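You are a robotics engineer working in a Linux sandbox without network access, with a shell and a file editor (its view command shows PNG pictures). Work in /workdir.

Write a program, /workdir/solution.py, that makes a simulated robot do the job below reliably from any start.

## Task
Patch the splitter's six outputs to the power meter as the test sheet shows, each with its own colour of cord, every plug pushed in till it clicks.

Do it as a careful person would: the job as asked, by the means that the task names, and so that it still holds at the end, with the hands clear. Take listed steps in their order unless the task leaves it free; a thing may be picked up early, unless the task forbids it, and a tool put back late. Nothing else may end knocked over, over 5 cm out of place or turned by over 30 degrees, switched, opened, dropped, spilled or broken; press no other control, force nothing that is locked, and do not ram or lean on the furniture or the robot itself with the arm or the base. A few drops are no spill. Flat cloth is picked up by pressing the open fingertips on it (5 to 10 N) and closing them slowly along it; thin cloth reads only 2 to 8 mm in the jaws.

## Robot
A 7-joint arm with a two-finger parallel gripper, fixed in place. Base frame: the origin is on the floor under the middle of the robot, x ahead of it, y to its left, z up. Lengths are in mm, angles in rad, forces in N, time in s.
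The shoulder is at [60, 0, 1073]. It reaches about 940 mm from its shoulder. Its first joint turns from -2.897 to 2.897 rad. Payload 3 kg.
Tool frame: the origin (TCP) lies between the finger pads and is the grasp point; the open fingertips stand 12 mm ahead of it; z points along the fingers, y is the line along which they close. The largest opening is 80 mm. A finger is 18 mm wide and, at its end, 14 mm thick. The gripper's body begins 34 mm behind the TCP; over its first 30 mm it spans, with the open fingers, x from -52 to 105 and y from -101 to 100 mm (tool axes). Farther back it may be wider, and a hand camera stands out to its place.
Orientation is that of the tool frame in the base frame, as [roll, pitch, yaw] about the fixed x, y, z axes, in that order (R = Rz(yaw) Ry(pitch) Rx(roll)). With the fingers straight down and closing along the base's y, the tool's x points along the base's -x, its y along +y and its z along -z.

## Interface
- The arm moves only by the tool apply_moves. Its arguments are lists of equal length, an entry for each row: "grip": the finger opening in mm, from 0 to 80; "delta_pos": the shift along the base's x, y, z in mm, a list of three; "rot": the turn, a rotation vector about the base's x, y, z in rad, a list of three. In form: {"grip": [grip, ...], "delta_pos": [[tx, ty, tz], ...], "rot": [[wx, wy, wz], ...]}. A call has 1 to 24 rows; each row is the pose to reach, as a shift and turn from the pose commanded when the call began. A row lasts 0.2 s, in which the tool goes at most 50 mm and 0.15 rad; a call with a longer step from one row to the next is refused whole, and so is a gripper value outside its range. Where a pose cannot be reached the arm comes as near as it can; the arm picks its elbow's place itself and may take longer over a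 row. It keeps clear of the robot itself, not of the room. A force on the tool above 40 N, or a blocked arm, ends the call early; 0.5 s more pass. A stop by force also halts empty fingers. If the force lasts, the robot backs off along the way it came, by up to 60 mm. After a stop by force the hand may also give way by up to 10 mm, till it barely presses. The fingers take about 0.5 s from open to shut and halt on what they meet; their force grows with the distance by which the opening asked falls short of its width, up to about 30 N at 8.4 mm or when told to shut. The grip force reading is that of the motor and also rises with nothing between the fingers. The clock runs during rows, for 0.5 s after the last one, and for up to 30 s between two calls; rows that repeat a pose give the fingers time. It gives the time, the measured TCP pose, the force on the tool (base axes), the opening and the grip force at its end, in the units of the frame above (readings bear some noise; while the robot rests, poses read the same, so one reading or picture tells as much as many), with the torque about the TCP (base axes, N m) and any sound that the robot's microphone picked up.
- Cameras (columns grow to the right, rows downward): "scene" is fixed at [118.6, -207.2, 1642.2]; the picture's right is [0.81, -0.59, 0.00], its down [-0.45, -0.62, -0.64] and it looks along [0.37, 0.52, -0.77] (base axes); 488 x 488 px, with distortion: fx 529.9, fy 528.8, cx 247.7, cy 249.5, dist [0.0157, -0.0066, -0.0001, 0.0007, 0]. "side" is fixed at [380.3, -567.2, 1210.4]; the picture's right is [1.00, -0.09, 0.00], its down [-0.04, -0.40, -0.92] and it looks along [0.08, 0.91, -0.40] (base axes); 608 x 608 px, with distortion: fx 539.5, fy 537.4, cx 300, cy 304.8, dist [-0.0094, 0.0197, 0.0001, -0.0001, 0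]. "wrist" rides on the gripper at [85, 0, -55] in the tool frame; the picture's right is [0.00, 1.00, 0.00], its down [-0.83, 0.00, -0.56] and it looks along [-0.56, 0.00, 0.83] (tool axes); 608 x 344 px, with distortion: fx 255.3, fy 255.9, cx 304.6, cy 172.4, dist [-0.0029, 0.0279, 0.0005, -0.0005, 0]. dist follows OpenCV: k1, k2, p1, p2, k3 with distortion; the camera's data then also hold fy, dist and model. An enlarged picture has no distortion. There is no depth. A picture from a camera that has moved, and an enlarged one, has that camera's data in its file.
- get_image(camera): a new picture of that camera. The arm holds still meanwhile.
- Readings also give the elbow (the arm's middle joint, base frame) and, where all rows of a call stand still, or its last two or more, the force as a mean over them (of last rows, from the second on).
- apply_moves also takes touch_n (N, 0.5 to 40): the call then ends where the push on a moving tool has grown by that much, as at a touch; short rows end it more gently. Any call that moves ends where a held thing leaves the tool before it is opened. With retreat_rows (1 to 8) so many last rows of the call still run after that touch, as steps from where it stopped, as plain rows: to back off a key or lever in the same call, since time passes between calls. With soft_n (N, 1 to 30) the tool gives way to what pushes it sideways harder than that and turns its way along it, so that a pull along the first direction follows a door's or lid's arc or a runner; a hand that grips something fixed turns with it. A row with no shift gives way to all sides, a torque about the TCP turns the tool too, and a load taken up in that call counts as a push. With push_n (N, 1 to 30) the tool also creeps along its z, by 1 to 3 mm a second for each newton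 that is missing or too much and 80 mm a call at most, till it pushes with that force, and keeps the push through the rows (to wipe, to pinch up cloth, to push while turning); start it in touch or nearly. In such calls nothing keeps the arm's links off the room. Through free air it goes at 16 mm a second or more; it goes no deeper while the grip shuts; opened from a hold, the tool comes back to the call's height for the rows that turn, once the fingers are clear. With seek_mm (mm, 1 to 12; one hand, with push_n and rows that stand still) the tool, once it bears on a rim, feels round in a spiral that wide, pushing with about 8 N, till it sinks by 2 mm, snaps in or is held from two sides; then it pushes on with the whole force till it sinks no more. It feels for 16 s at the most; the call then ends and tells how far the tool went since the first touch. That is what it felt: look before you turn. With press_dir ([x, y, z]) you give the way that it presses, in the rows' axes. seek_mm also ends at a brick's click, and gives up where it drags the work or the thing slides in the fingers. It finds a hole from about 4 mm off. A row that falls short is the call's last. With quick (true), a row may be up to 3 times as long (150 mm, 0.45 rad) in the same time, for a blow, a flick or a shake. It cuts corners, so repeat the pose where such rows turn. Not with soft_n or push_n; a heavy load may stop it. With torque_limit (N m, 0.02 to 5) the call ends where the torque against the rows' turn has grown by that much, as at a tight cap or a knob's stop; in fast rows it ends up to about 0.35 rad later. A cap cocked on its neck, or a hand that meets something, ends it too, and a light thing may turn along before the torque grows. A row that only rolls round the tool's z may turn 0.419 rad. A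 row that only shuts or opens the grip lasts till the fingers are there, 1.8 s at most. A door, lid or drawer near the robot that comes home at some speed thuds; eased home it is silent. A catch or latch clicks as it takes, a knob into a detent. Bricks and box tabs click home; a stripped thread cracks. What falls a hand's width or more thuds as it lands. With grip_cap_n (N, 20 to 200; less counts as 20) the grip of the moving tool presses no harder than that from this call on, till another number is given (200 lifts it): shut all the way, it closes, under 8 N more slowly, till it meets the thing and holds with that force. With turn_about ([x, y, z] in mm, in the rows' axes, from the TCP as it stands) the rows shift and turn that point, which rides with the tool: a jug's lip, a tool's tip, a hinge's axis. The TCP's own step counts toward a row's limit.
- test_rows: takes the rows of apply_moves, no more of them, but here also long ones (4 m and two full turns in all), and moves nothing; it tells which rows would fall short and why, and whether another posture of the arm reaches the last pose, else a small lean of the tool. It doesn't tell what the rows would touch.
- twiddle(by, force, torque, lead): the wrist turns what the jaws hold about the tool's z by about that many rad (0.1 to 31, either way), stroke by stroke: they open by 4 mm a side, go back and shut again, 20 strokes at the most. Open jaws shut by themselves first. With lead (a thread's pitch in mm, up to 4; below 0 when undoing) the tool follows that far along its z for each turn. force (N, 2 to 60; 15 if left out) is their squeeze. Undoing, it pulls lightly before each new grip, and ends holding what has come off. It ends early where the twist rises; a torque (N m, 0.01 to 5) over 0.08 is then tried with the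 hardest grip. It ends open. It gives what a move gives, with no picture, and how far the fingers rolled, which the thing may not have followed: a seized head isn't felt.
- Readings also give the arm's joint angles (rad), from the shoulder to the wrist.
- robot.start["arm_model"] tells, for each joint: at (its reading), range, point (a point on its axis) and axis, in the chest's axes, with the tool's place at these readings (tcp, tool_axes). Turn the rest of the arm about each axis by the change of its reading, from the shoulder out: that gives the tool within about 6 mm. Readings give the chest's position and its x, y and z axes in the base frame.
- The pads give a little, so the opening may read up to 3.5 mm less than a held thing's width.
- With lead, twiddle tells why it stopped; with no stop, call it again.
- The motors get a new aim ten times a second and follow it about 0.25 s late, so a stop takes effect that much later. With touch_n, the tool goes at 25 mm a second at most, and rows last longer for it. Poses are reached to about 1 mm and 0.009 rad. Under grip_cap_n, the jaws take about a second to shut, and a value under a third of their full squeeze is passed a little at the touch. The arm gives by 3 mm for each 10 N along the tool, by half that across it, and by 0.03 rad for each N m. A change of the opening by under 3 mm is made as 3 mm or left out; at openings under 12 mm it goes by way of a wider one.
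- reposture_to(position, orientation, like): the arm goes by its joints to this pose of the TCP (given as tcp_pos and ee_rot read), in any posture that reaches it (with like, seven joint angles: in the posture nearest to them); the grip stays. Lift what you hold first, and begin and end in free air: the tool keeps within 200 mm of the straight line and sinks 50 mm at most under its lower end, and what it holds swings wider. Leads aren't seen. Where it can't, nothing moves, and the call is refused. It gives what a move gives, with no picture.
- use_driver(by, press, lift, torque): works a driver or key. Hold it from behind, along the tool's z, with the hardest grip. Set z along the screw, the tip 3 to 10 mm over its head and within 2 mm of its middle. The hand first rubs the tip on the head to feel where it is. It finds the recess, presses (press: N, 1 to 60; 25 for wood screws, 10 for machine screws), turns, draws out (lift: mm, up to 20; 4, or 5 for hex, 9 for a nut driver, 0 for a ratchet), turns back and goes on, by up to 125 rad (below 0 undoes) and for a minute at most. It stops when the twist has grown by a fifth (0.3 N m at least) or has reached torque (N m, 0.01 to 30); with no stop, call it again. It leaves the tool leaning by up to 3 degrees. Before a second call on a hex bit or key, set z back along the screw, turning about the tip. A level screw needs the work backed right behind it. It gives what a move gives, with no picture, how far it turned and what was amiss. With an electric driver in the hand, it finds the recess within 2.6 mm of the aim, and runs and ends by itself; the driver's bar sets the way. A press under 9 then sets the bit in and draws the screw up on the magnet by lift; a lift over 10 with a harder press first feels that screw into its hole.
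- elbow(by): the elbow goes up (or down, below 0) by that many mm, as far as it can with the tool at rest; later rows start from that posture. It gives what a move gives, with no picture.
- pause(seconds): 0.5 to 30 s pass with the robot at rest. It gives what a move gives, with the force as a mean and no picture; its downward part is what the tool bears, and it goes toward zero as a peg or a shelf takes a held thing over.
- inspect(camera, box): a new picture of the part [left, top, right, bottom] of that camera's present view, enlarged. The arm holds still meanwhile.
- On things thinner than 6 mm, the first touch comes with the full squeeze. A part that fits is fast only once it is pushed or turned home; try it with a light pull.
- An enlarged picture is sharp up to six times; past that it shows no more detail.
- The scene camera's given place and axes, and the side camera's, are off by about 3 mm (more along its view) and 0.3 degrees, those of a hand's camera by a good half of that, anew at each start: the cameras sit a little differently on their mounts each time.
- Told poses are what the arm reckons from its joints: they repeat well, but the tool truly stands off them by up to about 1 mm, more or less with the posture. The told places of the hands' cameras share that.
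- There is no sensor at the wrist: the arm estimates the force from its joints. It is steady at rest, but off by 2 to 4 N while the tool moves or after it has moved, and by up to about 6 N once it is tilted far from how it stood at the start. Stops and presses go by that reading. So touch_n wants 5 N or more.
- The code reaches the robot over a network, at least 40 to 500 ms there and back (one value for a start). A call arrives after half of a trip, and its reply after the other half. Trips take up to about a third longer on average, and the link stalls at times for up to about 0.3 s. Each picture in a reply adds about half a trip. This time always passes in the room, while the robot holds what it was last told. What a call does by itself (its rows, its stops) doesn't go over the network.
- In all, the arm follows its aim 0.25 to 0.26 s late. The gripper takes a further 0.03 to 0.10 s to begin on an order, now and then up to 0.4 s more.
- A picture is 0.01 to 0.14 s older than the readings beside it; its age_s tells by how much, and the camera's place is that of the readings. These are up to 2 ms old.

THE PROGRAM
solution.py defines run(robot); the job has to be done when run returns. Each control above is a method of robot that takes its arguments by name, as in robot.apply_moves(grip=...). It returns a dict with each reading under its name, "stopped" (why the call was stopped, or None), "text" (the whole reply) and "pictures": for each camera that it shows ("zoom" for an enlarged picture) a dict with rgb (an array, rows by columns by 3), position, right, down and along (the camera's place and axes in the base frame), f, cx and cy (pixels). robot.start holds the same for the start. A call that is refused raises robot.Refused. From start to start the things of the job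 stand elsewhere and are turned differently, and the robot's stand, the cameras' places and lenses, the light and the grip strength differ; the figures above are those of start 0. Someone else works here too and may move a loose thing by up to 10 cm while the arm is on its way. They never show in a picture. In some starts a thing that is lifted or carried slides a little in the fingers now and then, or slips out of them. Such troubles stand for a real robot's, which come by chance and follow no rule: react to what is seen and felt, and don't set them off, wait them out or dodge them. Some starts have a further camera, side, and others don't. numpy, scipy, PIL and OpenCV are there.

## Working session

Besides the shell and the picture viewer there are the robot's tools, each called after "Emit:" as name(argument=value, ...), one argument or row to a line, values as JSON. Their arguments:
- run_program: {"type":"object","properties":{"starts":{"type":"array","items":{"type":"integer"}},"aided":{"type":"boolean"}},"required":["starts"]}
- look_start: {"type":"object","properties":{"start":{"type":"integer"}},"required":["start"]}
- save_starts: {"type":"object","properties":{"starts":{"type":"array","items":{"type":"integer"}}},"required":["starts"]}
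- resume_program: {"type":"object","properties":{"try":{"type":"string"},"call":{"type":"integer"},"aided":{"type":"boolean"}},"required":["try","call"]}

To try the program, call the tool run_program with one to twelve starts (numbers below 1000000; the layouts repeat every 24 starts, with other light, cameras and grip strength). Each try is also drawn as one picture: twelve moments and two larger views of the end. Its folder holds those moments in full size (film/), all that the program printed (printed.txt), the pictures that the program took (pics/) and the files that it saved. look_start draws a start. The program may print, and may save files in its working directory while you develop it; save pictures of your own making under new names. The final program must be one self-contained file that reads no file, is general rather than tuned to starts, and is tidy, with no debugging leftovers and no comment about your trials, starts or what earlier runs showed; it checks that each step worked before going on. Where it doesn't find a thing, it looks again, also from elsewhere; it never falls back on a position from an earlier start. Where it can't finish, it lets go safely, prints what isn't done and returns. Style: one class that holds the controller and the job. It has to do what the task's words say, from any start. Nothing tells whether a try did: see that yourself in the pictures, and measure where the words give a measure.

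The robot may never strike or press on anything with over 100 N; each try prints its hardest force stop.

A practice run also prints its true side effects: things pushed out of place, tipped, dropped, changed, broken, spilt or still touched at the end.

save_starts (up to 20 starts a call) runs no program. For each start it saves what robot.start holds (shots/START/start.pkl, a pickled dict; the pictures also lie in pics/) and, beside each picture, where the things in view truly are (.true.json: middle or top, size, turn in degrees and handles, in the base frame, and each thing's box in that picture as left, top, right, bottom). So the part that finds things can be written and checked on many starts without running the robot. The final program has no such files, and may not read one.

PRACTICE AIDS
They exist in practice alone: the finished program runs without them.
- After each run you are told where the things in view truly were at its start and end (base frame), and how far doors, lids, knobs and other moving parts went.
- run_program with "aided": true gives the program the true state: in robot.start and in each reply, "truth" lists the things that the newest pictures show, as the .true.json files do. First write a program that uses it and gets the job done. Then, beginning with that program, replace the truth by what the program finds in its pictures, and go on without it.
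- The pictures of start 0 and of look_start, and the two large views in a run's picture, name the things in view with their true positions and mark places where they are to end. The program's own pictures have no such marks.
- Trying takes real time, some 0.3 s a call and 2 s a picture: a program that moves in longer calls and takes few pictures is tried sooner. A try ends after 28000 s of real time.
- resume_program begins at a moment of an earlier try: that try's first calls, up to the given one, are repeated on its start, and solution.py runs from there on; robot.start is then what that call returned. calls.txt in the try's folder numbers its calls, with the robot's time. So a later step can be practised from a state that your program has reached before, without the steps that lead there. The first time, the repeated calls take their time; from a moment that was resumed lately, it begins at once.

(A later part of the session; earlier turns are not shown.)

Emit:
run_program(
  starts=[244,249,258,254,240,242,243,248,252,259,260,262],
)

```text
start 244: the program ran to its end; ended at 887 s after 509 calls; force stops 0; side effects: none; picture: runs/082_start244/film.png
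truly, at the start (base frame, mm): blue patch cord middle [430.0, 370.0, 742.0]; blue plug middle [418.0, 668.0, 744.0], turned 2.0 degrees; blue plug middle [442.0, 72.0, 744.0], turned -178.0 degrees; orange patch cord middle [328.0, 275.0, 742.0]; orange plug middle [313.0, 573.0, 744.0], turned 3.0 degrees; orange plug middle [344.0, -23.0, 744.0], turned -177.0 degrees; green patch cord middle [559.0, 355.0, 742.0]; green plug middle [602.0, 650.0, 744.0], turned -8.0 degrees; green plug middle [514.0, 60.0, 744.0], turned 173.0 degrees; brown patch cord middle [401.0, 265.0, 742.0]; brown plug middle [360.0, 560.0, 744.0], turned 8.0 degrees; brown plug middle [441.0, -31.0, 744.0], turned -172.0 degrees; red patch cord middle [518.0, 209.0, 742.0]; red plug middle [480.0, 505.0, 744.0], turned 8.0 degrees; red plug middle [563.0, -86.0, 744.0], turned -172.0 degrees; yellow patch cord middle [352.0, 394.0, 742.0]
truly, at the end (base frame, mm): blue patch cord middle [439.0, 364.0, 756.0]; blue plug middle [578.0, 544.0, 782.0], turned -92.0 degrees; blue plug middle [557.0, 187.0, 782.0], turned -93.0 degrees; orange patch cord middle [432.0, 408.0, 754.0]; orange plug middle [576.0, 506.0, 781.0], turned -91.0 degrees; orange plug middle [561.0, 263.0, 782.0], turned -92.0 degrees; green patch cord middle [451.0, 332.0, 754.0]; green plug middle [575.0, 468.0, 782.0], turned -93.0 degrees; green plug middle [555.0, 111.0, 782.0], turned -93.0 degrees; brown patch cord middle [426.0, 297.0, 753.0]; brown plug middle [573.0, 430.0, 781.0], turned -92.0 degrees; brown plug middle [560.0, 224.0, 782.0], turned -92.0 degrees; red patch cord middle [431.0, 239.0, 755.0]; red plug middle [573.0, 392.0, 782.0], turned -92.0 degrees; red plug middle [553.0, 73.0,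 782.0], turned -92.0 degrees; yellow patch cord middle [438.0, 311.0, 756.0]
all twelve plugs are seated
time 887

start 249: the program ran to its end; ended at 1510 s after 813 calls; force stops 0; side effects: none; picture: runs/082_start249/film.png
truly, at the start (base frame, mm): blue patch cord middle [385.0, 373.0, 743.0]; blue plug middle [230.0, 625.0, 744.0], turned 34.0 degrees; blue plug middle [540.0, 118.0, 744.0], turned -148.0 degrees; orange patch cord middle [423.0, 386.0, 742.0]; orange plug middle [194.0, 578.0, 744.0], turned 49.0 degrees; orange plug middle [654.0, 199.0, 744.0], turned -130.0 degrees; green patch cord middle [401.0, 566.0, 742.0]; green plug middle [197.0, 783.0, 744.0], turned 43.0 degrees; green plug middle [606.0, 349.0, 744.0], turned -137.0 degrees; brown patch cord middle [333.0, 494.0, 742.0]; brown plug middle [120.0, 701.0, 745.0], turned 45.0 degrees; brown plug middle [549.0, 289.0, 745.0], turned -134.0 degrees; red patch cord middle [484.0, 455.0, 742.0]; red plug middle [278.0, 671.0, 744.0], turned 44.0 degrees; red plug middle [690.0, 240.0, 744.0], turned -136.0 degrees; yellow patch cord middle [262.0, 527.0, 742.0]
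truly, at the end (base frame, mm): blue patch cord middle [384.0, 504.0, 759.0]; blue plug middle [270.0, 724.0, 782.0], turned -45.0 degrees; blue plug middle [525.0, 463.0, 783.0], turned -49.0 degrees; orange patch cord middle [342.0, 486.0, 756.0]; orange plug middle [296.0, 697.0, 782.0], turned -45.0 degrees; orange plug middle [475.0, 521.0, 782.0], turned -49.0 degrees; green patch cord middle [354.0, 456.0, 752.0]; green plug middle [323.0, 670.0, 782.0], turned -46.0 degrees; green plug middle [574.0, 405.0, 782.0], turned -50.0 degrees; brown patch cord middle [318.0, 541.0, 752.0]; brown plug middle [349.0, 643.0, 782.0], turned -46.0 degrees; brown plug middle [500.0, 492.0, 782.0], turned -49.0 degrees; red patch cord middle [383.0, 414.0, 754.0]; red plug middle [375.0, 615.0, 781.0], turned -46.0 degrees; red plug middle [599.0, 377.0, 782.0], turned -49.0 degrees; yellow patch cord middle [351.0, 433.0, 755.0]
all twelve plugs are seated
time 1510

start 258: the program ran to its end; ended at 1267 s after 682 calls; force stops 1, the hardest at 40 N; side effects: none; picture: runs/082_start258/film.png
truly, at the start (base frame, mm): blue patch cord middle [515.0, 183.0, 743.0]; blue plug middle [456.0, 425.0, 748.0], turned 69.0 degrees; blue plug middle [491.0, -109.0, 744.0], turned 171.0 degrees; orange patch cord middle [306.0, 309.0, 742.0]; orange plug middle [307.0, 606.0, 744.0], turned 0.0 degrees; orange plug middle [306.0, 12.0, 744.0], turned 180.0 degrees; green patch cord middle [536.0, 312.0, 742.0]; green plug middle [574.0, 603.0, 744.0], turned -9.0 degrees; green plug middle [474.0, 25.0, 744.0], turned 171.0 degrees; brown patch cord middle [481.0, 337.0, 742.0]; brown plug middle [525.0, 629.0, 744.0], turned -9.0 degrees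; brown plug middle [485.0, 42.0, 744.0], turned -179.0 degrees; red patch cord middle [431.0, 167.0, 742.0]; red plug middle [458.0, 464.0, 744.0], turned -5.0 degrees; red plug middle [406.0, -130.0, 744.0], turned 175.0 degrees; yellow patch cord middle [324.0, 231.0, 742.0]
truly, at the end (base frame, mm): blue patch cord middle [431.0, 315.0, 751.0]; blue plug middle [545.0, 502.0, 782.0], turned -90.0 degrees; blue plug middle [530.0, 148.0, 782.0], turned -97.0 degrees; orange patch cord middle [421.0, 294.0, 756.0]; orange plug middle [546.0, 463.0, 782.0], turned -89.0 degrees; orange plug middle [540.0, 224.0, 782.0], turned -97.0 degrees; green patch cord middle [459.0, 266.0, 768.0]; green plug middle [547.0, 425.0, 782.0], turned -90.0 degrees; green plug middle [522.0, 74.0, 782.0], turned -100.0 degrees; brown patch cord middle [408.0, 320.0, 756.0]; brown plug middle [546.0, 388.0, 782.0], turned -90.0 degrees; brown plug middle [535.0, 186.0, 782.0], turned -96.0 degrees; red patch cord middle [397.0, 188.0, 754.0]; red plug middle [547.0, 349.0, 782.0], turned -90.0 degrees; red plug middle [517.0, 35.0, 782.0], turned -97.0 degrees; yellow patch cord middle [391.0, 220.0, 756.0]
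all twelve plugs are seated
time 1266

start 254: the program ran to its end; ended at 823 s after 466 calls; force stops 0; side effects: none; picture: runs/082_start254/film.png
truly, at the start (base frame, mm): blue patch cord middle [430.0, -461.0, 742.0]; blue plug middle [727.0, -483.0, 744.0], turned -94.0 degrees; blue plug middle [133.0, -439.0, 744.0], turned 86.0 degrees; orange patch cord middle [377.0, -343.0, 742.0]; orange plug middle [675.0, -342.0, 744.0], turned -90.0 degrees; orange plug middle [79.0, -344.0, 744.0], turned 90.0 degrees; green patch cord middle [323.0, -612.0, 742.0]; green plug middle [618.0, -568.0, 744.0], turned -82.0 degrees; green plug middle [28.0, -656.0, 744.0], turned 98.0 degrees; brown patch cord middle [291.0, -385.0, 742.0]; brown plug middle [586.0, -426.0, 744.0], turned -97.0 degrees; brown plug middle [-4.0, -359.0, 744.0], turned 84.0 degrees; red patch cord middle [249.0, -505.0, 742.0]; red plug middle [548.0, -499.0, 744.0], turned -89.0 degrees; red plug middle [-49.0, -512.0, 744.0], turned 91.0 degrees; yellow patch cord middle [280.0, -401.0, 742.0]
truly, at the end (base frame, mm): blue patch cord middle [429.0, -487.0, 754.0]; blue plug middle [625.0, -611.0, 782.0], turned 177.0 degrees; blue plug middle [247.0, -599.0, 782.0], turned -177.0 degrees; orange patch cord middle [443.0, -461.0, 756.0]; orange plug middle [587.0, -608.0, 782.0], turned 177.0 degrees; orange plug middle [323.0, -595.0, 782.0], turned -177.0 degrees; green patch cord middle [326.0, -505.0, 751.0]; green plug middle [549.0, -607.0, 782.0], turned 176.0 degrees; green plug middle [171.0, -602.0, 782.0], turned -177.0 degrees; brown patch cord middle [364.0, -465.0, 754.0]; brown plug middle [511.0, -604.0, 782.0], turned 177.0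 degrees; brown plug middle [285.0, -596.0, 782.0], turned -176.0 degrees; red patch cord middle [277.0, -509.0, 752.0]; red plug middle [473.0, -601.0, 782.0], turned 177.0 degrees; red plug middle [133.0, -604.0, 782.0], turned -177.0 degrees; yellow patch cord middle [307.0, -455.0, 756.0]
all twelve plugs are seated
time 823

start 240: the program ran to its end; ended at 905 s after 498 calls; force stops 0; side effects: none; picture: runs/082_start240/film.png
truly, at the start (base frame, mm): blue patch cord middle [435.0, 427.0, 742.0]; blue plug middle [436.0, 725.0, 744.0], turned 0.0 degrees; blue plug middle [437.0, 129.0, 744.0], turned -180.0 degrees; orange patch cord middle [374.0, 309.0, 742.0]; orange plug middle [352.0, 603.0, 744.0], turned 2.0 degrees; orange plug middle [388.0, 18.0, 744.0], turned -173.0 degrees; green patch cord middle [562.0, 391.0, 742.0]; green plug middle [592.0, 687.0, 744.0], turned -6.0 degrees; green plug middle [533.0, 94.0, 744.0], turned 174.0 degrees; brown patch cord middle [445.0, 264.0, 743.0]; brown plug middle [331.0, 525.0, 746.0], turned 45.0 degrees; brown plug middle [477.0, -28.0, 744.0], turned -176.0 degrees; red patch cord middle [586.0, 235.0, 742.0]; red plug middle [592.0, 533.0, 744.0], turned -1.0 degrees; red plug middle [581.0, -64.0, 744.0], turned 179.0 degrees; yellow patch cord middle [346.0, 433.0, 742.0]
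truly, at the end (base frame, mm): blue patch cord middle [480.0, 446.0, 755.0]; blue plug middle [629.0, 625.0, 782.0], turned -92.0 degrees; blue plug middle [590.0, 268.0, 782.0], turned -103.0 degrees; orange patch cord middle [478.0, 443.0, 756.0]; orange plug middle [628.0, 588.0, 782.0], turned -92.0 degrees; orange plug middle [607.0, 342.0, 782.0], turned -103.0 degrees; green patch cord middle [480.0, 406.0, 755.0]; green plug middle [625.0, 550.0, 782.0], turned -93.0 degrees; green plug middle [572.0, 194.0, 782.0], turned -103.0 degrees; brown patch cord middle [480.0, 363.0, 755.0]; brown plug middle [624.0, 512.0, 782.0], turned -93.0 degrees; brown plug middle [598.0, 305.0, 782.0], turned -103.0 degrees; red patch cord middle [468.0, 302.0, 754.0]; red plug middle [622.0, 474.0, 782.0], turned -93.0 degrees; red plug middle [564.0, 157.0, 782.0], turned -103.0 degrees; yellow patch cord middle [465.0, 390.0, 757.0]
all twelve plugs are seated
time 905

start 242: the program ran to its end; ended at 1213 s after 647 calls; force stops 0; side effects: none; picture: runs/082_start242/film.png
truly, at the start (base frame, mm): blue patch cord middle [622.0, 192.0, 742.0]; blue plug middle [666.0, 487.0, 744.0], turned -8.0 degrees; blue plug middle [579.0, -104.0, 744.0], turned 172.0 degrees; orange patch cord middle [442.0, 110.0, 742.0]; orange plug middle [443.0, 408.0, 744.0], turned 0.0 degrees; orange plug middle [442.0, -188.0, 744.0], turned 180.0 degrees; green patch cord middle [630.0, 170.0, 742.0]; green plug middle [619.0, 465.0, 744.0], turned 1.0 degrees; green plug middle [635.0, -126.0, 744.0], turned -178.0 degrees; brown patch cord middle [538.0, 182.0, 742.0]; brown plug middle [560.0, 480.0, 744.0], turned -4.0 degrees; brown plug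 middle [517.0, -115.0, 744.0], turned 176.0 degrees; red patch cord middle [696.0, 57.0, 742.0]; red plug middle [660.0, 353.0, 744.0], turned 6.0 degrees; red plug middle [735.0, -239.0, 744.0], turned -173.0 degrees; yellow patch cord middle [470.0, 73.0, 742.0]
truly, at the end (base frame, mm): blue patch cord middle [570.0, 134.0, 755.0]; blue plug middle [674.0, 347.0, 782.0], turned -85.0 degrees; blue plug middle [696.0, -63.0, 782.0], turned -82.0 degrees; orange patch cord middle [544.0, 142.0, 756.0]; orange plug middle [677.0, 310.0, 783.0], turned -87.0 degrees; orange plug middle [686.0, 13.0, 782.0], turned -82.0 degrees; green patch cord middle [627.0, 19.0, 754.0]; green plug middle [679.0, 271.0, 782.0], turned -84.0 degrees; green plug middle [706.0, -138.0, 782.0], turned -81.0 degrees; brown patch cord middle [565.0, 139.0, 755.0]; brown plug middle [681.0, 234.0, 782.0], turned -87.0 degrees; brown plug middle [691.0, -25.0, 782.0], turned -82.0 degrees; red patch cord middle [582.0, 18.0, 756.0]; red plug middle [683.0, 196.0, 782.0], turned -86.0 degrees; red plug middle [712.0, -175.0, 782.0], turned -84.0 degrees; yellow patch cord middle [554.0, 41.0, 755.0]
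all twelve plugs are seated
time 1213

start 243: the program ran to its end; ended at 1062 s after 608 calls; force stops 0; side effects: none; picture: runs/082_start243/film.png
truly, at the start (base frame, mm): blue patch cord middle [513.0, 310.0, 742.0]; blue plug middle [568.0, 603.0, 744.0], turned -11.0 degrees; blue plug middle [458.0, 17.0, 745.0], turned 169.0 degrees; orange patch cord middle [405.0, 152.0, 742.0]; orange plug middle [398.0, 450.0, 744.0], turned 1.0 degrees; orange plug middle [413.0, -146.0, 744.0], turned -179.0 degrees; green patch cord middle [580.0, 354.0, 742.0]; green plug middle [625.0, 649.0, 744.0], turned -9.0 degrees; green plug middle [535.0, 59.0, 744.0], turned 171.0 degrees; brown patch cord middle [441.0, 240.0, 742.0]; brown plug middle [443.0, 539.0, 744.0], turned 0.0 degrees; brown plug middle [439.0, -58.0, 744.0], turned 180.0 degrees; red patch cord middle [474.0, 204.0, 742.0]; red plug middle [479.0, 502.0, 744.0], turned -1.0 degrees; red plug middle [470.0, -94.0, 744.0], turned 179.0 degrees; yellow patch cord middle [323.0, 204.0, 742.0]
truly, at the end (base frame, mm): blue patch cord middle [477.0, 340.0, 754.0]; blue plug middle [599.0, 529.0, 782.0], turned -90.0 degrees; blue plug middle [605.0, 154.0, 782.0], turned -90.0 degrees; orange patch cord middle [470.0, 326.0, 754.0]; orange plug middle [599.0, 491.0, 782.0], turned -90.0 degrees; orange plug middle [605.0, 230.0, 782.0], turned -89.0 degrees; green patch cord middle [484.0, 285.0, 754.0]; green plug middle [599.0, 453.0, 782.0], turned -90.0 degrees; green plug middle [606.0, 79.0, 782.0], turned -90.0 degrees; brown patch cord middle [462.0, 302.0, 755.0]; brown plug middle [598.0, 415.0, 783.0], turned -90.0 degrees; brown plug middle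 [606.0, 192.0, 782.0], turned -89.0 degrees; red patch cord middle [478.0, 218.0, 754.0]; red plug middle [598.0, 377.0, 782.0], turned -91.0 degrees; red plug middle [606.0, 40.0, 782.0], turned -90.0 degrees; yellow patch cord middle [456.0, 230.0, 755.0]
all twelve plugs are seated
time 1062

start 248: the program ran to its end; ended at 749 s after 408 calls; force stops 1, the hardest at 40 N; side effects: none; picture: runs/082_start248/film.png
truly, at the start (base frame, mm): blue patch cord middle [550.0, 370.0, 742.0]; blue plug middle [586.0, 666.0, 744.0], turned -7.0 degrees; blue plug middle [513.0, 74.0, 744.0], turned 173.0 degrees; orange patch cord middle [417.0, 191.0, 742.0]; orange plug middle [386.0, 485.0, 744.0], turned 5.0 degrees; orange plug middle [442.0, -103.0, 744.0], turned -174.0 degrees; green patch cord middle [593.0, 330.0, 742.0]; green plug middle [617.0, 627.0, 744.0], turned -5.0 degrees; green plug middle [568.0, 33.0, 744.0], turned 175.0 degrees; brown patch cord middle [471.0, 240.0, 743.0]; brown plug middle [475.0, 526.0, 744.0], turned -17.0 degrees; brown plug middle [484.0, -51.0, 744.0], turned -179.0 degrees; red patch cord middle [475.0, 152.0, 742.0]; red plug middle [485.0, 447.0, 744.0], turned -4.0 degrees; red plug middle [471.0, -143.0, 744.0], turned 179.0 degrees; yellow patch cord middle [424.0, 316.0, 742.0]
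truly, at the end (base frame, mm): blue patch cord middle [491.0, 346.0, 754.0]; blue plug middle [613.0, 518.0, 782.0], turned -85.0 degrees; blue plug middle [626.0, 159.0, 782.0], turned -94.0 degrees; orange patch cord middle [498.0, 305.0, 758.0]; orange plug middle [617.0, 480.0, 782.0], turned -84.0 degrees; orange plug middle [632.0, 235.0, 782.0], turned -94.0 degrees; green patch cord middle [501.0, 287.0, 753.0]; green plug middle [620.0, 442.0, 782.0], turned -85.0 degrees; green plug middle [621.0, 84.0, 782.0], turned -94.0 degrees; brown patch cord middle [498.0, 279.0, 757.0]; brown plug middle [623.0, 404.0, 782.0], turned -85.0 degrees; brown plug middle [629.0, 197.0, 782.0], turned -94.0 degrees; red patch cord middle [498.0, 200.0, 755.0]; red plug middle [627.0, 366.0, 782.0], turned -85.0 degrees; red plug middle [619.0, 45.0, 782.0], turned -94.0 degrees; yellow patch cord middle [482.0, 254.0, 757.0]
all twelve plugs are seated
time 748

start 252: the program ran to its end; ended at 894 s after 445 calls; force stops 0; side effects: none; picture: runs/082_start252/film.png
truly, at the start (base frame, mm): blue patch cord middle [254.0, 563.0, 742.0]; blue plug middle [56.0, 785.0, 744.0], turned 42.0 degrees; blue plug middle [452.0, 340.0, 744.0], turned -138.0 degrees; orange patch cord middle [294.0, 322.0, 742.0]; orange plug middle [58.0, 503.0, 744.0], turned 53.0 degrees; orange plug middle [534.0, 149.0, 744.0], turned -129.0 degrees; green patch cord middle [314.0, 637.0, 742.0]; green plug middle [88.0, 832.0, 744.0], turned 49.0 degrees; green plug middle [535.0, 438.0, 744.0], turned -131.0 degrees; brown patch cord middle [339.0, 350.0, 742.0]; brown plug middle [147.0, 574.0, 744.0], turned 39.0 degrees; brown plug middle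 [513.0, 112.0, 744.0], turned -140.0 degrees; red patch cord middle [424.0, 410.0, 742.0]; red plug middle [243.0, 645.0, 744.0], turned 47.0 degrees; red plug middle [588.0, 161.0, 744.0], turned -147.0 degrees; yellow patch cord middle [228.0, 429.0, 742.0]
truly, at the end (base frame, mm): blue patch cord middle [259.0, 533.0, 755.0]; blue plug middle [205.0, 747.0, 782.0], turned -40.0 degrees; blue plug middle [485.0, 499.0, 782.0], turned -45.0 degrees; orange patch cord middle [249.0, 521.0, 756.0]; orange plug middle [235.0, 723.0, 782.0], turned -40.0 degrees; orange plug middle [431.0, 553.0, 782.0], turned -45.0 degrees; green patch cord middle [313.0, 491.0, 752.0]; green plug middle [262.0, 697.0, 782.0], turned -40.0 degrees; green plug middle [539.0, 445.0, 782.0], turned -45.0 degrees; brown patch cord middle [291.0, 481.0, 756.0]; brown plug middle [292.0, 673.0, 782.0], turned -40.0 degrees; brown plug middle [458.0, 526.0, 782.0], turned -45.0 degrees; red patch cord middle [347.0, 442.0, 754.0]; red plug middle [320.0, 648.0, 782.0], turned -40.0 degrees; red plug middle [565.0, 418.0, 782.0], turned -45.0 degrees; yellow patch cord middle [312.0, 463.0, 756.0]
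all twelve plugs are seated
time 893

start 259: the program ran to its end; ended at 990 s after 497 calls; force stops 0; side effects: none; picture: runs/082_start259/film.png
truly, at the start (base frame, mm): blue patch cord middle [435.0, 374.0, 742.0]; blue plug middle [421.0, 669.0, 744.0], turned 3.0 degrees; blue plug middle [449.0, 79.0, 744.0], turned -177.0 degrees; orange patch cord middle [332.0, 343.0, 742.0]; orange plug middle [351.0, 641.0, 744.0], turned -4.0 degrees; orange plug middle [313.0, 46.0, 744.0], turned 176.0 degrees; green patch cord middle [482.0, 370.0, 742.0]; green plug middle [455.0, 664.0, 744.0], turned 2.0 degrees; green plug middle [519.0, 76.0, 744.0], turned -174.0 degrees; brown patch cord middle [458.0, 213.0, 742.0]; brown plug middle [441.0, 510.0, 744.0], turned 1.0 degrees; brown plug middle [471.0, -84.0, 744.0], turned -177.0 degrees; red patch cord middle [466.0, 284.0, 743.0]; red plug middle [487.0, 577.0, 744.0], turned -4.0 degrees; red plug middle [455.0, -12.0, 744.0], turned -180.0 degrees; yellow patch cord middle [445.0, 366.0, 743.0]
truly, at the end (base frame, mm): blue patch cord middle [432.0, 370.0, 755.0]; blue plug middle [551.0, 557.0, 782.0], turned -86.0 degrees; blue plug middle [567.0, 190.0, 782.0], turned -87.0 degrees; orange patch cord middle [414.0, 379.0, 756.0]; orange plug middle [553.0, 519.0, 783.0], turned -86.0 degrees; orange plug middle [563.0, 266.0, 782.0], turned -87.0 degrees; green patch cord middle [447.0, 304.0, 753.0]; green plug middle [557.0, 481.0, 782.0], turned -86.0 degrees; green plug middle [571.0, 114.0, 782.0], turned -87.0 degrees; brown patch cord middle [443.0, 282.0, 757.0]; brown plug middle [560.0, 443.0, 782.0], turned -85.0 degrees; brown plug middle [566.0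, 228.0, 782.0], turned -87.0 degrees; red patch cord middle [449.0, 254.0, 754.0]; red plug middle [563.0, 406.0, 782.0], turned -86.0 degrees; red plug middle [573.0, 76.0, 782.0], turned -87.0 degrees; yellow patch cord middle [447.0, 313.0, 758.0]
all twelve plugs are seated
time 990

start 260: the program ran to its end; ended at 2648 s after 1530 calls; force stops 0; side effects: none; picture: runs/082_start260/film.png
truly, at the start (base frame, mm): blue patch cord middle [422.0, 450.0, 742.0]; blue plug middle [222.0, 671.0, 744.0], turned 43.0 degrees; blue plug middle [622.0, 229.0, 744.0], turned -138.0 degrees; orange patch cord middle [351.0, 404.0, 742.0]; orange plug middle [167.0, 635.0, 744.0], turned 39.0 degrees; orange plug middle [534.0, 175.0, 744.0], turned -135.0 degrees; green patch cord middle [497.0, 552.0, 742.0]; green plug middle [329.0, 798.0, 744.0], turned 34.0 degrees; green plug middle [667.0, 307.0, 747.0], turned -145.0 degrees; brown patch cord middle [440.0, 299.0, 742.0]; brown plug middle [196.0, 471.0, 744.0], turned 55.0 degrees; brown plug middle [684.0, 128.0, 744.0], turned -125.0 degrees; red patch cord middle [566.0, 386.0, 742.0]; red plug middle [329.0, 568.0, 744.0], turned 51.0 degrees; red plug middle [803.0, 206.0, 744.0], turned -127.0 degrees; yellow patch cord middle [338.0, 503.0, 742.0]
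truly, at the end (base frame, mm): blue patch cord middle [390.0, 203.0, 451.0]; blue plug middle [388.0, 208.0, 154.0], turned 84.0 degrees; blue plug middle [386.0, 204.0, 744.0], turned -141.0 degrees; orange patch cord middle [402.0, 494.0, 751.0]; orange plug middle [396.0, 680.0, 782.0], turned -56.0 degrees; orange plug middle [570.0, 450.0, 782.0], turned -48.0 degrees; green patch cord middle [450.0, 421.0, 753.0]; green plug middle [417.0, 647.0, 781.0], turned -54.0 degrees; green plug middle [669.0, 337.0, 781.0], turned -51.0 degrees; brown patch cord middle [408.0, 423.0, 755.0]; brown plug middle [440.0, 617.0, 782.0], turned -55.0 degrees; brown plug middle [593.0, 422.0, 781.0], turned -51.0 degrees; red patch cord middle [488.0, 359.0, 755.0]; red plug middle [461.0, 585.0, 782.0], turned -55.0 degrees; red plug middle [696.0, 309.0, 782.0], turned -48.0 degrees; yellow patch cord middle [443.0, 403.0, 754.0]
not done: the blue plug at output 1, the blue plug at channel C
time 2648

start 262: the program ran to its end; ended at 1303 s after 646 calls; force stops 0; side effects: none; picture: runs/082_start262/film.png
truly, at the start (base frame, mm): blue patch cord middle [669.0, -48.0, 742.0]; blue plug middle [872.0, 169.0, 744.0], turned -43.0 degrees; blue plug middle [462.0, -262.0, 744.0], turned 136.0 degrees; orange patch cord middle [375.0, -96.0, 742.0]; orange plug middle [591.0, 110.0, 744.0], turned -46.0 degrees; orange plug middle [160.0, -302.0, 744.0], turned 134.0 degrees; green patch cord middle [619.0, -206.0, 742.0]; green plug middle [796.0, 34.0, 744.0], turned -36.0 degrees; green plug middle [442.0, -446.0, 744.0], turned 144.0 degrees; brown patch cord middle [636.0, -107.0, 742.0]; brown plug middle [800.0, 137.0,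 744.0], turned -36.0 degrees; brown plug middle [453.0, -337.0, 744.0], turned 144.0 degrees; red patch cord middle [559.0, -116.0, 743.0]; red plug middle [768.0, 84.0, 746.0], turned -54.0 degrees; red plug middle [363.0, -336.0, 744.0], turned 135.0 degrees; yellow patch cord middle [639.0, -6.0, 742.0]
truly, at the end (base frame, mm): blue patch cord middle [598.0, -75.0, 757.0]; blue plug middle [790.0, -4.0, 782.0], turned -130.0 degrees; blue plug middle [553.0, -291.0, 782.0], turned -130.0 degrees; orange patch cord middle [555.0, -90.0, 756.0]; orange plug middle [766.0, -33.0, 782.0], turned -130.0 degrees; orange plug middle [601.0, -232.0, 782.0], turned -129.0 degrees; green patch cord middle [529.0, -126.0, 753.0]; green plug middle [742.0, -62.0, 782.0], turned -130.0 degrees; green plug middle [505.0, -349.0, 782.0], turned -129.0 degrees; brown patch cord middle [576.0, -74.0, 754.0]; brown plug middle [718.0, -91.0, 782.0], turned -131.0 degrees; brown plug middle [577.0, -261.0, 782.0], turned -129.0 degrees; red patch cord middle [503.0, -154.0, 754.0]; red plug middle [692.0, -119.0, 782.0], turned -131.0 degrees; red plug middle [480.0, -378.0, 782.0], turned -129.0 degrees; yellow patch cord middle [538.0, -121.0, 756.0]
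all twelve plugs are seated
time 1302
```

```bash
cd /workdir; W=220 ./C 082 260 | head -150
```

```text
46 ora0 (165,633,128) .97 t0 D|phigh 3.5 7.6 |OK|short [0 0 5] 0.011 [1.2, 0.74, -0.15, 1.92, -0.36, 0.05, 0.6]|L62/54|L56/51|L48/46|L40/40|L33/33|L26/26|short [5 -2 -1] 0.007 [1.31, 0.82, -0.22, 1.74, -0.28, 0.19, 0.75]
142 gre1 (665,306,-54) .99 t0|drag h11.8|
160 gre1 (658,301,-57) .99 t1|rake d 20 c34 stroke 110|h1|
183 gre1 (576,234,-57) .98 t2 D X OK
226 gre0 (354,743,110) .95 t0|rake d 200 c73 stroke 190|h1|
253 red0 (259,505,105) .97 t0 D X OK
293 yel1 (499,260,-45) .94 t0 D|sweep d 0 c25 stroke 91|h3.9|S1|
363 red1 (760,210,-19) .99 t0|rake d 45 c19 stroke 86|h0.6|
384 yel1 (498,260,-46) .96 t1 D|phigh 3.9 8 |insert 0 0.3 z -0.5|OK|
442 ora1 (466,256,-120) .96 t0|R-3 c70 60 sk-180 129 body|h3.9|w7.6|S1|
512 bro1 (589,219,-100) .98 t0 X|rake d 20 c29 stroke 45|h0.2|
533 gre0 (312,615,76) .98 t1 D|phigh 3.7 7.6 |insert 0 -0.5 z -0.1|insert 0 -0.1 z 0.8|seek -3.4|OK|
606 bro0 (217,453,146) .97 t0 D OK
653 ora1 (503,234,-86) .95 t1 D OK
708 blu0 (256,598,119) .97 t0 D|phigh 3.5 7.2 |insert 0 -0.2 z -0.8|insert 0 -1 z 0.2|@ 776 it sank and bears again, or is held from two sides; [-1, -2, 3]|seek -5.4|insert 0 -1.2 z -1.1|failed, arrived True None 7.2 [1.
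804 blu0 (274,661,48) .99 t1 D|pdeep 0.6 6.8 |
825 bro1 (560,200,-109) .98 t1|R-3 c70 71 sk-180 128 body|h3.7|w10.6|
851 bro1 (518,207,-62) .99 t2 D|pdeep 1.6 7.6 |insert 0 0.2 z 0|OK|
911 red1 (712,166,-19) .99 t1 D OK
954 yel0 (208,688,121) .98 t0 D|pdeep -0.8 7.6 |insert 0 -0.1 z 0.2|rm 35.3 12.7 moved 39.7|check 0 [(inf, 'yellow', 0)]|the yellow plug at output 6 was pressed home|
1026 blu0 (273,673,63) .98 t2 D|turn c-260 63 flip False 69 False|h3.7|w6.8|tip? -65 129|tip -65 93 None 6.8|
1058 blu0 (270,660,57) .98 t3 D|pdeep 0.4 6.8 |
1078 blu0 (267,662,61) .98 t4 D|turn c-212 61 flip False 54 False|h4.2|w6.8|tip? 65 68|tip 65 93 None 6.8|
1110 blu0 (220,658,70) .98 t5 D|pdeep -0 6.8 |
1130 blu0 (218,659,72) .98 t6 D|turn c-196 72 flip False 69 False|h4.4|w6.8|tip? -65 182|tip -65 93 None 6.8|
1162 blu0 (206,640,66) .98 t7 D|pdeep -0 6.8 |
1183 blu0 (202,642,70) .98 t8 D|turn c-166 70 flip False 69 False|h3.4|w7.2|tip? 65 109|tip 65 93 None 7.2|
1214 blu0 (154,633,78) .98 t9 D|pdeep 0.1 6.8 |
1232 blu0 (152,634,81) .98 t10 D|turn c-122 81 flip False 84 False|h3.6|w6.8|tip? 65 126|tip 65 94 None 6.8|
1260 blu0 (97,613,95) .98 t11 D|pdeep -0 6.8 |
1278 blu0 (94,612,97) .99 t12 D|turn c-65 97 flip False lean 8 99 False|h3.2|w6.8|tip? -65 276|tip -65 89 None 6.8|
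1308 blu0 (120,595,75) .98 t13 D|pdeep 0.5 6.8 |
1324 blu0 (116,595,77) .98 t14 D|turn c-18 77 flip False lean 8 84 False|h4.5|w6.8|tip? 65 116|tip 65 90 None 6.8|
1352 blu0 (94,581,91) .99 t15 D|pdeep 0 6.8 |
1370 blu0 (90,581,94) .98 t16 D|turn c18 94 flip False lean 8 99 False|h3.8|w6.8|tip? -65 283|tip -65 89 None 6.8|
1399 blu0 (133,570,61) .98 t17 D|pdeep 0.3 6.8 |
1416 blu0 (131,571,63) .98 t18 D|R-3 c40 63 69 body|h3.4|w6.8|
1441 blu0 (144,544,62) .98 t19 D|turn c10 62 flip False lean 8 69 False|h3.3|w6.8|tip? -65 264|tip -65 91 None 6.8|
1468 blu0 (169,514,34) .99 t20 D|pdeep 0.8 6.8 |
1486 blu0 (169,515,34) .98 t21 D|R-3 c71 34 39 body|h3.2|w6.8|
1511 blu0 (187,486,34) .98 t22 D|turn c102 34 flip False lean 8 39 False|h3.7|w6.8|tip? 65 205|tip 65 90 None 6.8|
1538 blu0 (144,556,50) .98 t23 D|pdeep 0.5 6.8 |
1554 blu0 (143,558,51) .98 t24 D|R-3 c111 51 lean 8 54 body|h4.3|w6.8|
1578 blu0 (160,529,51) .98 t25 D|turn c73 231 flip True 234 False|h3.4|w6.8|tip? 65 176|tip 65 92 None 6.8|
1616 blu0 (187,490,31) .99 t26 D|pdeep 0.7 6.8 |
1633 blu0 (186,490,31) .99 t27 D|R40 c118 49 54 cord|h-0.1|w0|
1660 blu0 (217,474,43) .98 t28 D|turn c78 43 flip False 39 False|h4.4|w6.8|tip? 65 209|tip? -65 216|tip -65 93 None 6.8|
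1690 blu0 (233,435,19) .99 t29 D|pdeep 0.4 6.8 |
1707 blu0 (231,436,20) .99 t30 D|R40 c154 52 sk20 39 cord|h0|w1.1|
1735 blu0 (214,480,37) .98 t31 D|turn c106 37 flip False 39 False|h4|w6.8|tip? -65 216|tip -65 93 None 6.8|
1764 blu0 (225,441,28) .98 t32 D|pdeep 0.4 6.8 |
1781 blu0 (224,443,30) .99 t33 D|R-3 c144 30 24 body|h3.4|w6.8|
1806 blu0 (202,476,25) .98 t34 D|R-3 c168 25 24 body|h4.2|w6.8|
1830 blu0 (181,509,29) .98 t35 D|R40 c192 29 sk-20 54 cord|h0.1|w0.4|
1858 blu0 (202,491,48) .99 t36 D|turn c148 48 flip False lean 8 54 False|h4.2|w6.8|tip? 65 169|tip 65 90 None 6.8|no blue [223 463 744] 0|S1|
1936 blu1 (568,346,-52) .87 t0 X|rake d 120 c59 stroke 78|h1.2|
1959 blu1 (521,325,-8) .82 t1|rake d 35 c63 stroke 45|h-1.6|
1980 blu1 (477,285,-4) .98 t2 D|phigh 4.5 6.8 |
2000 blu1 (478,282,-5) .97 t3 D|turn c-260 -5 flip False -6 False|h3.7|w6.8|tip? -65 111|tip -65 93 None 6.8|no blue [431 261 744] 0|S2|rm 35.3 12.7 moved 40|rm 42 13.8 moved 0.4|S2|rm 35.4 12.4 moved 39.8|rm 41.8 13.7 m
```

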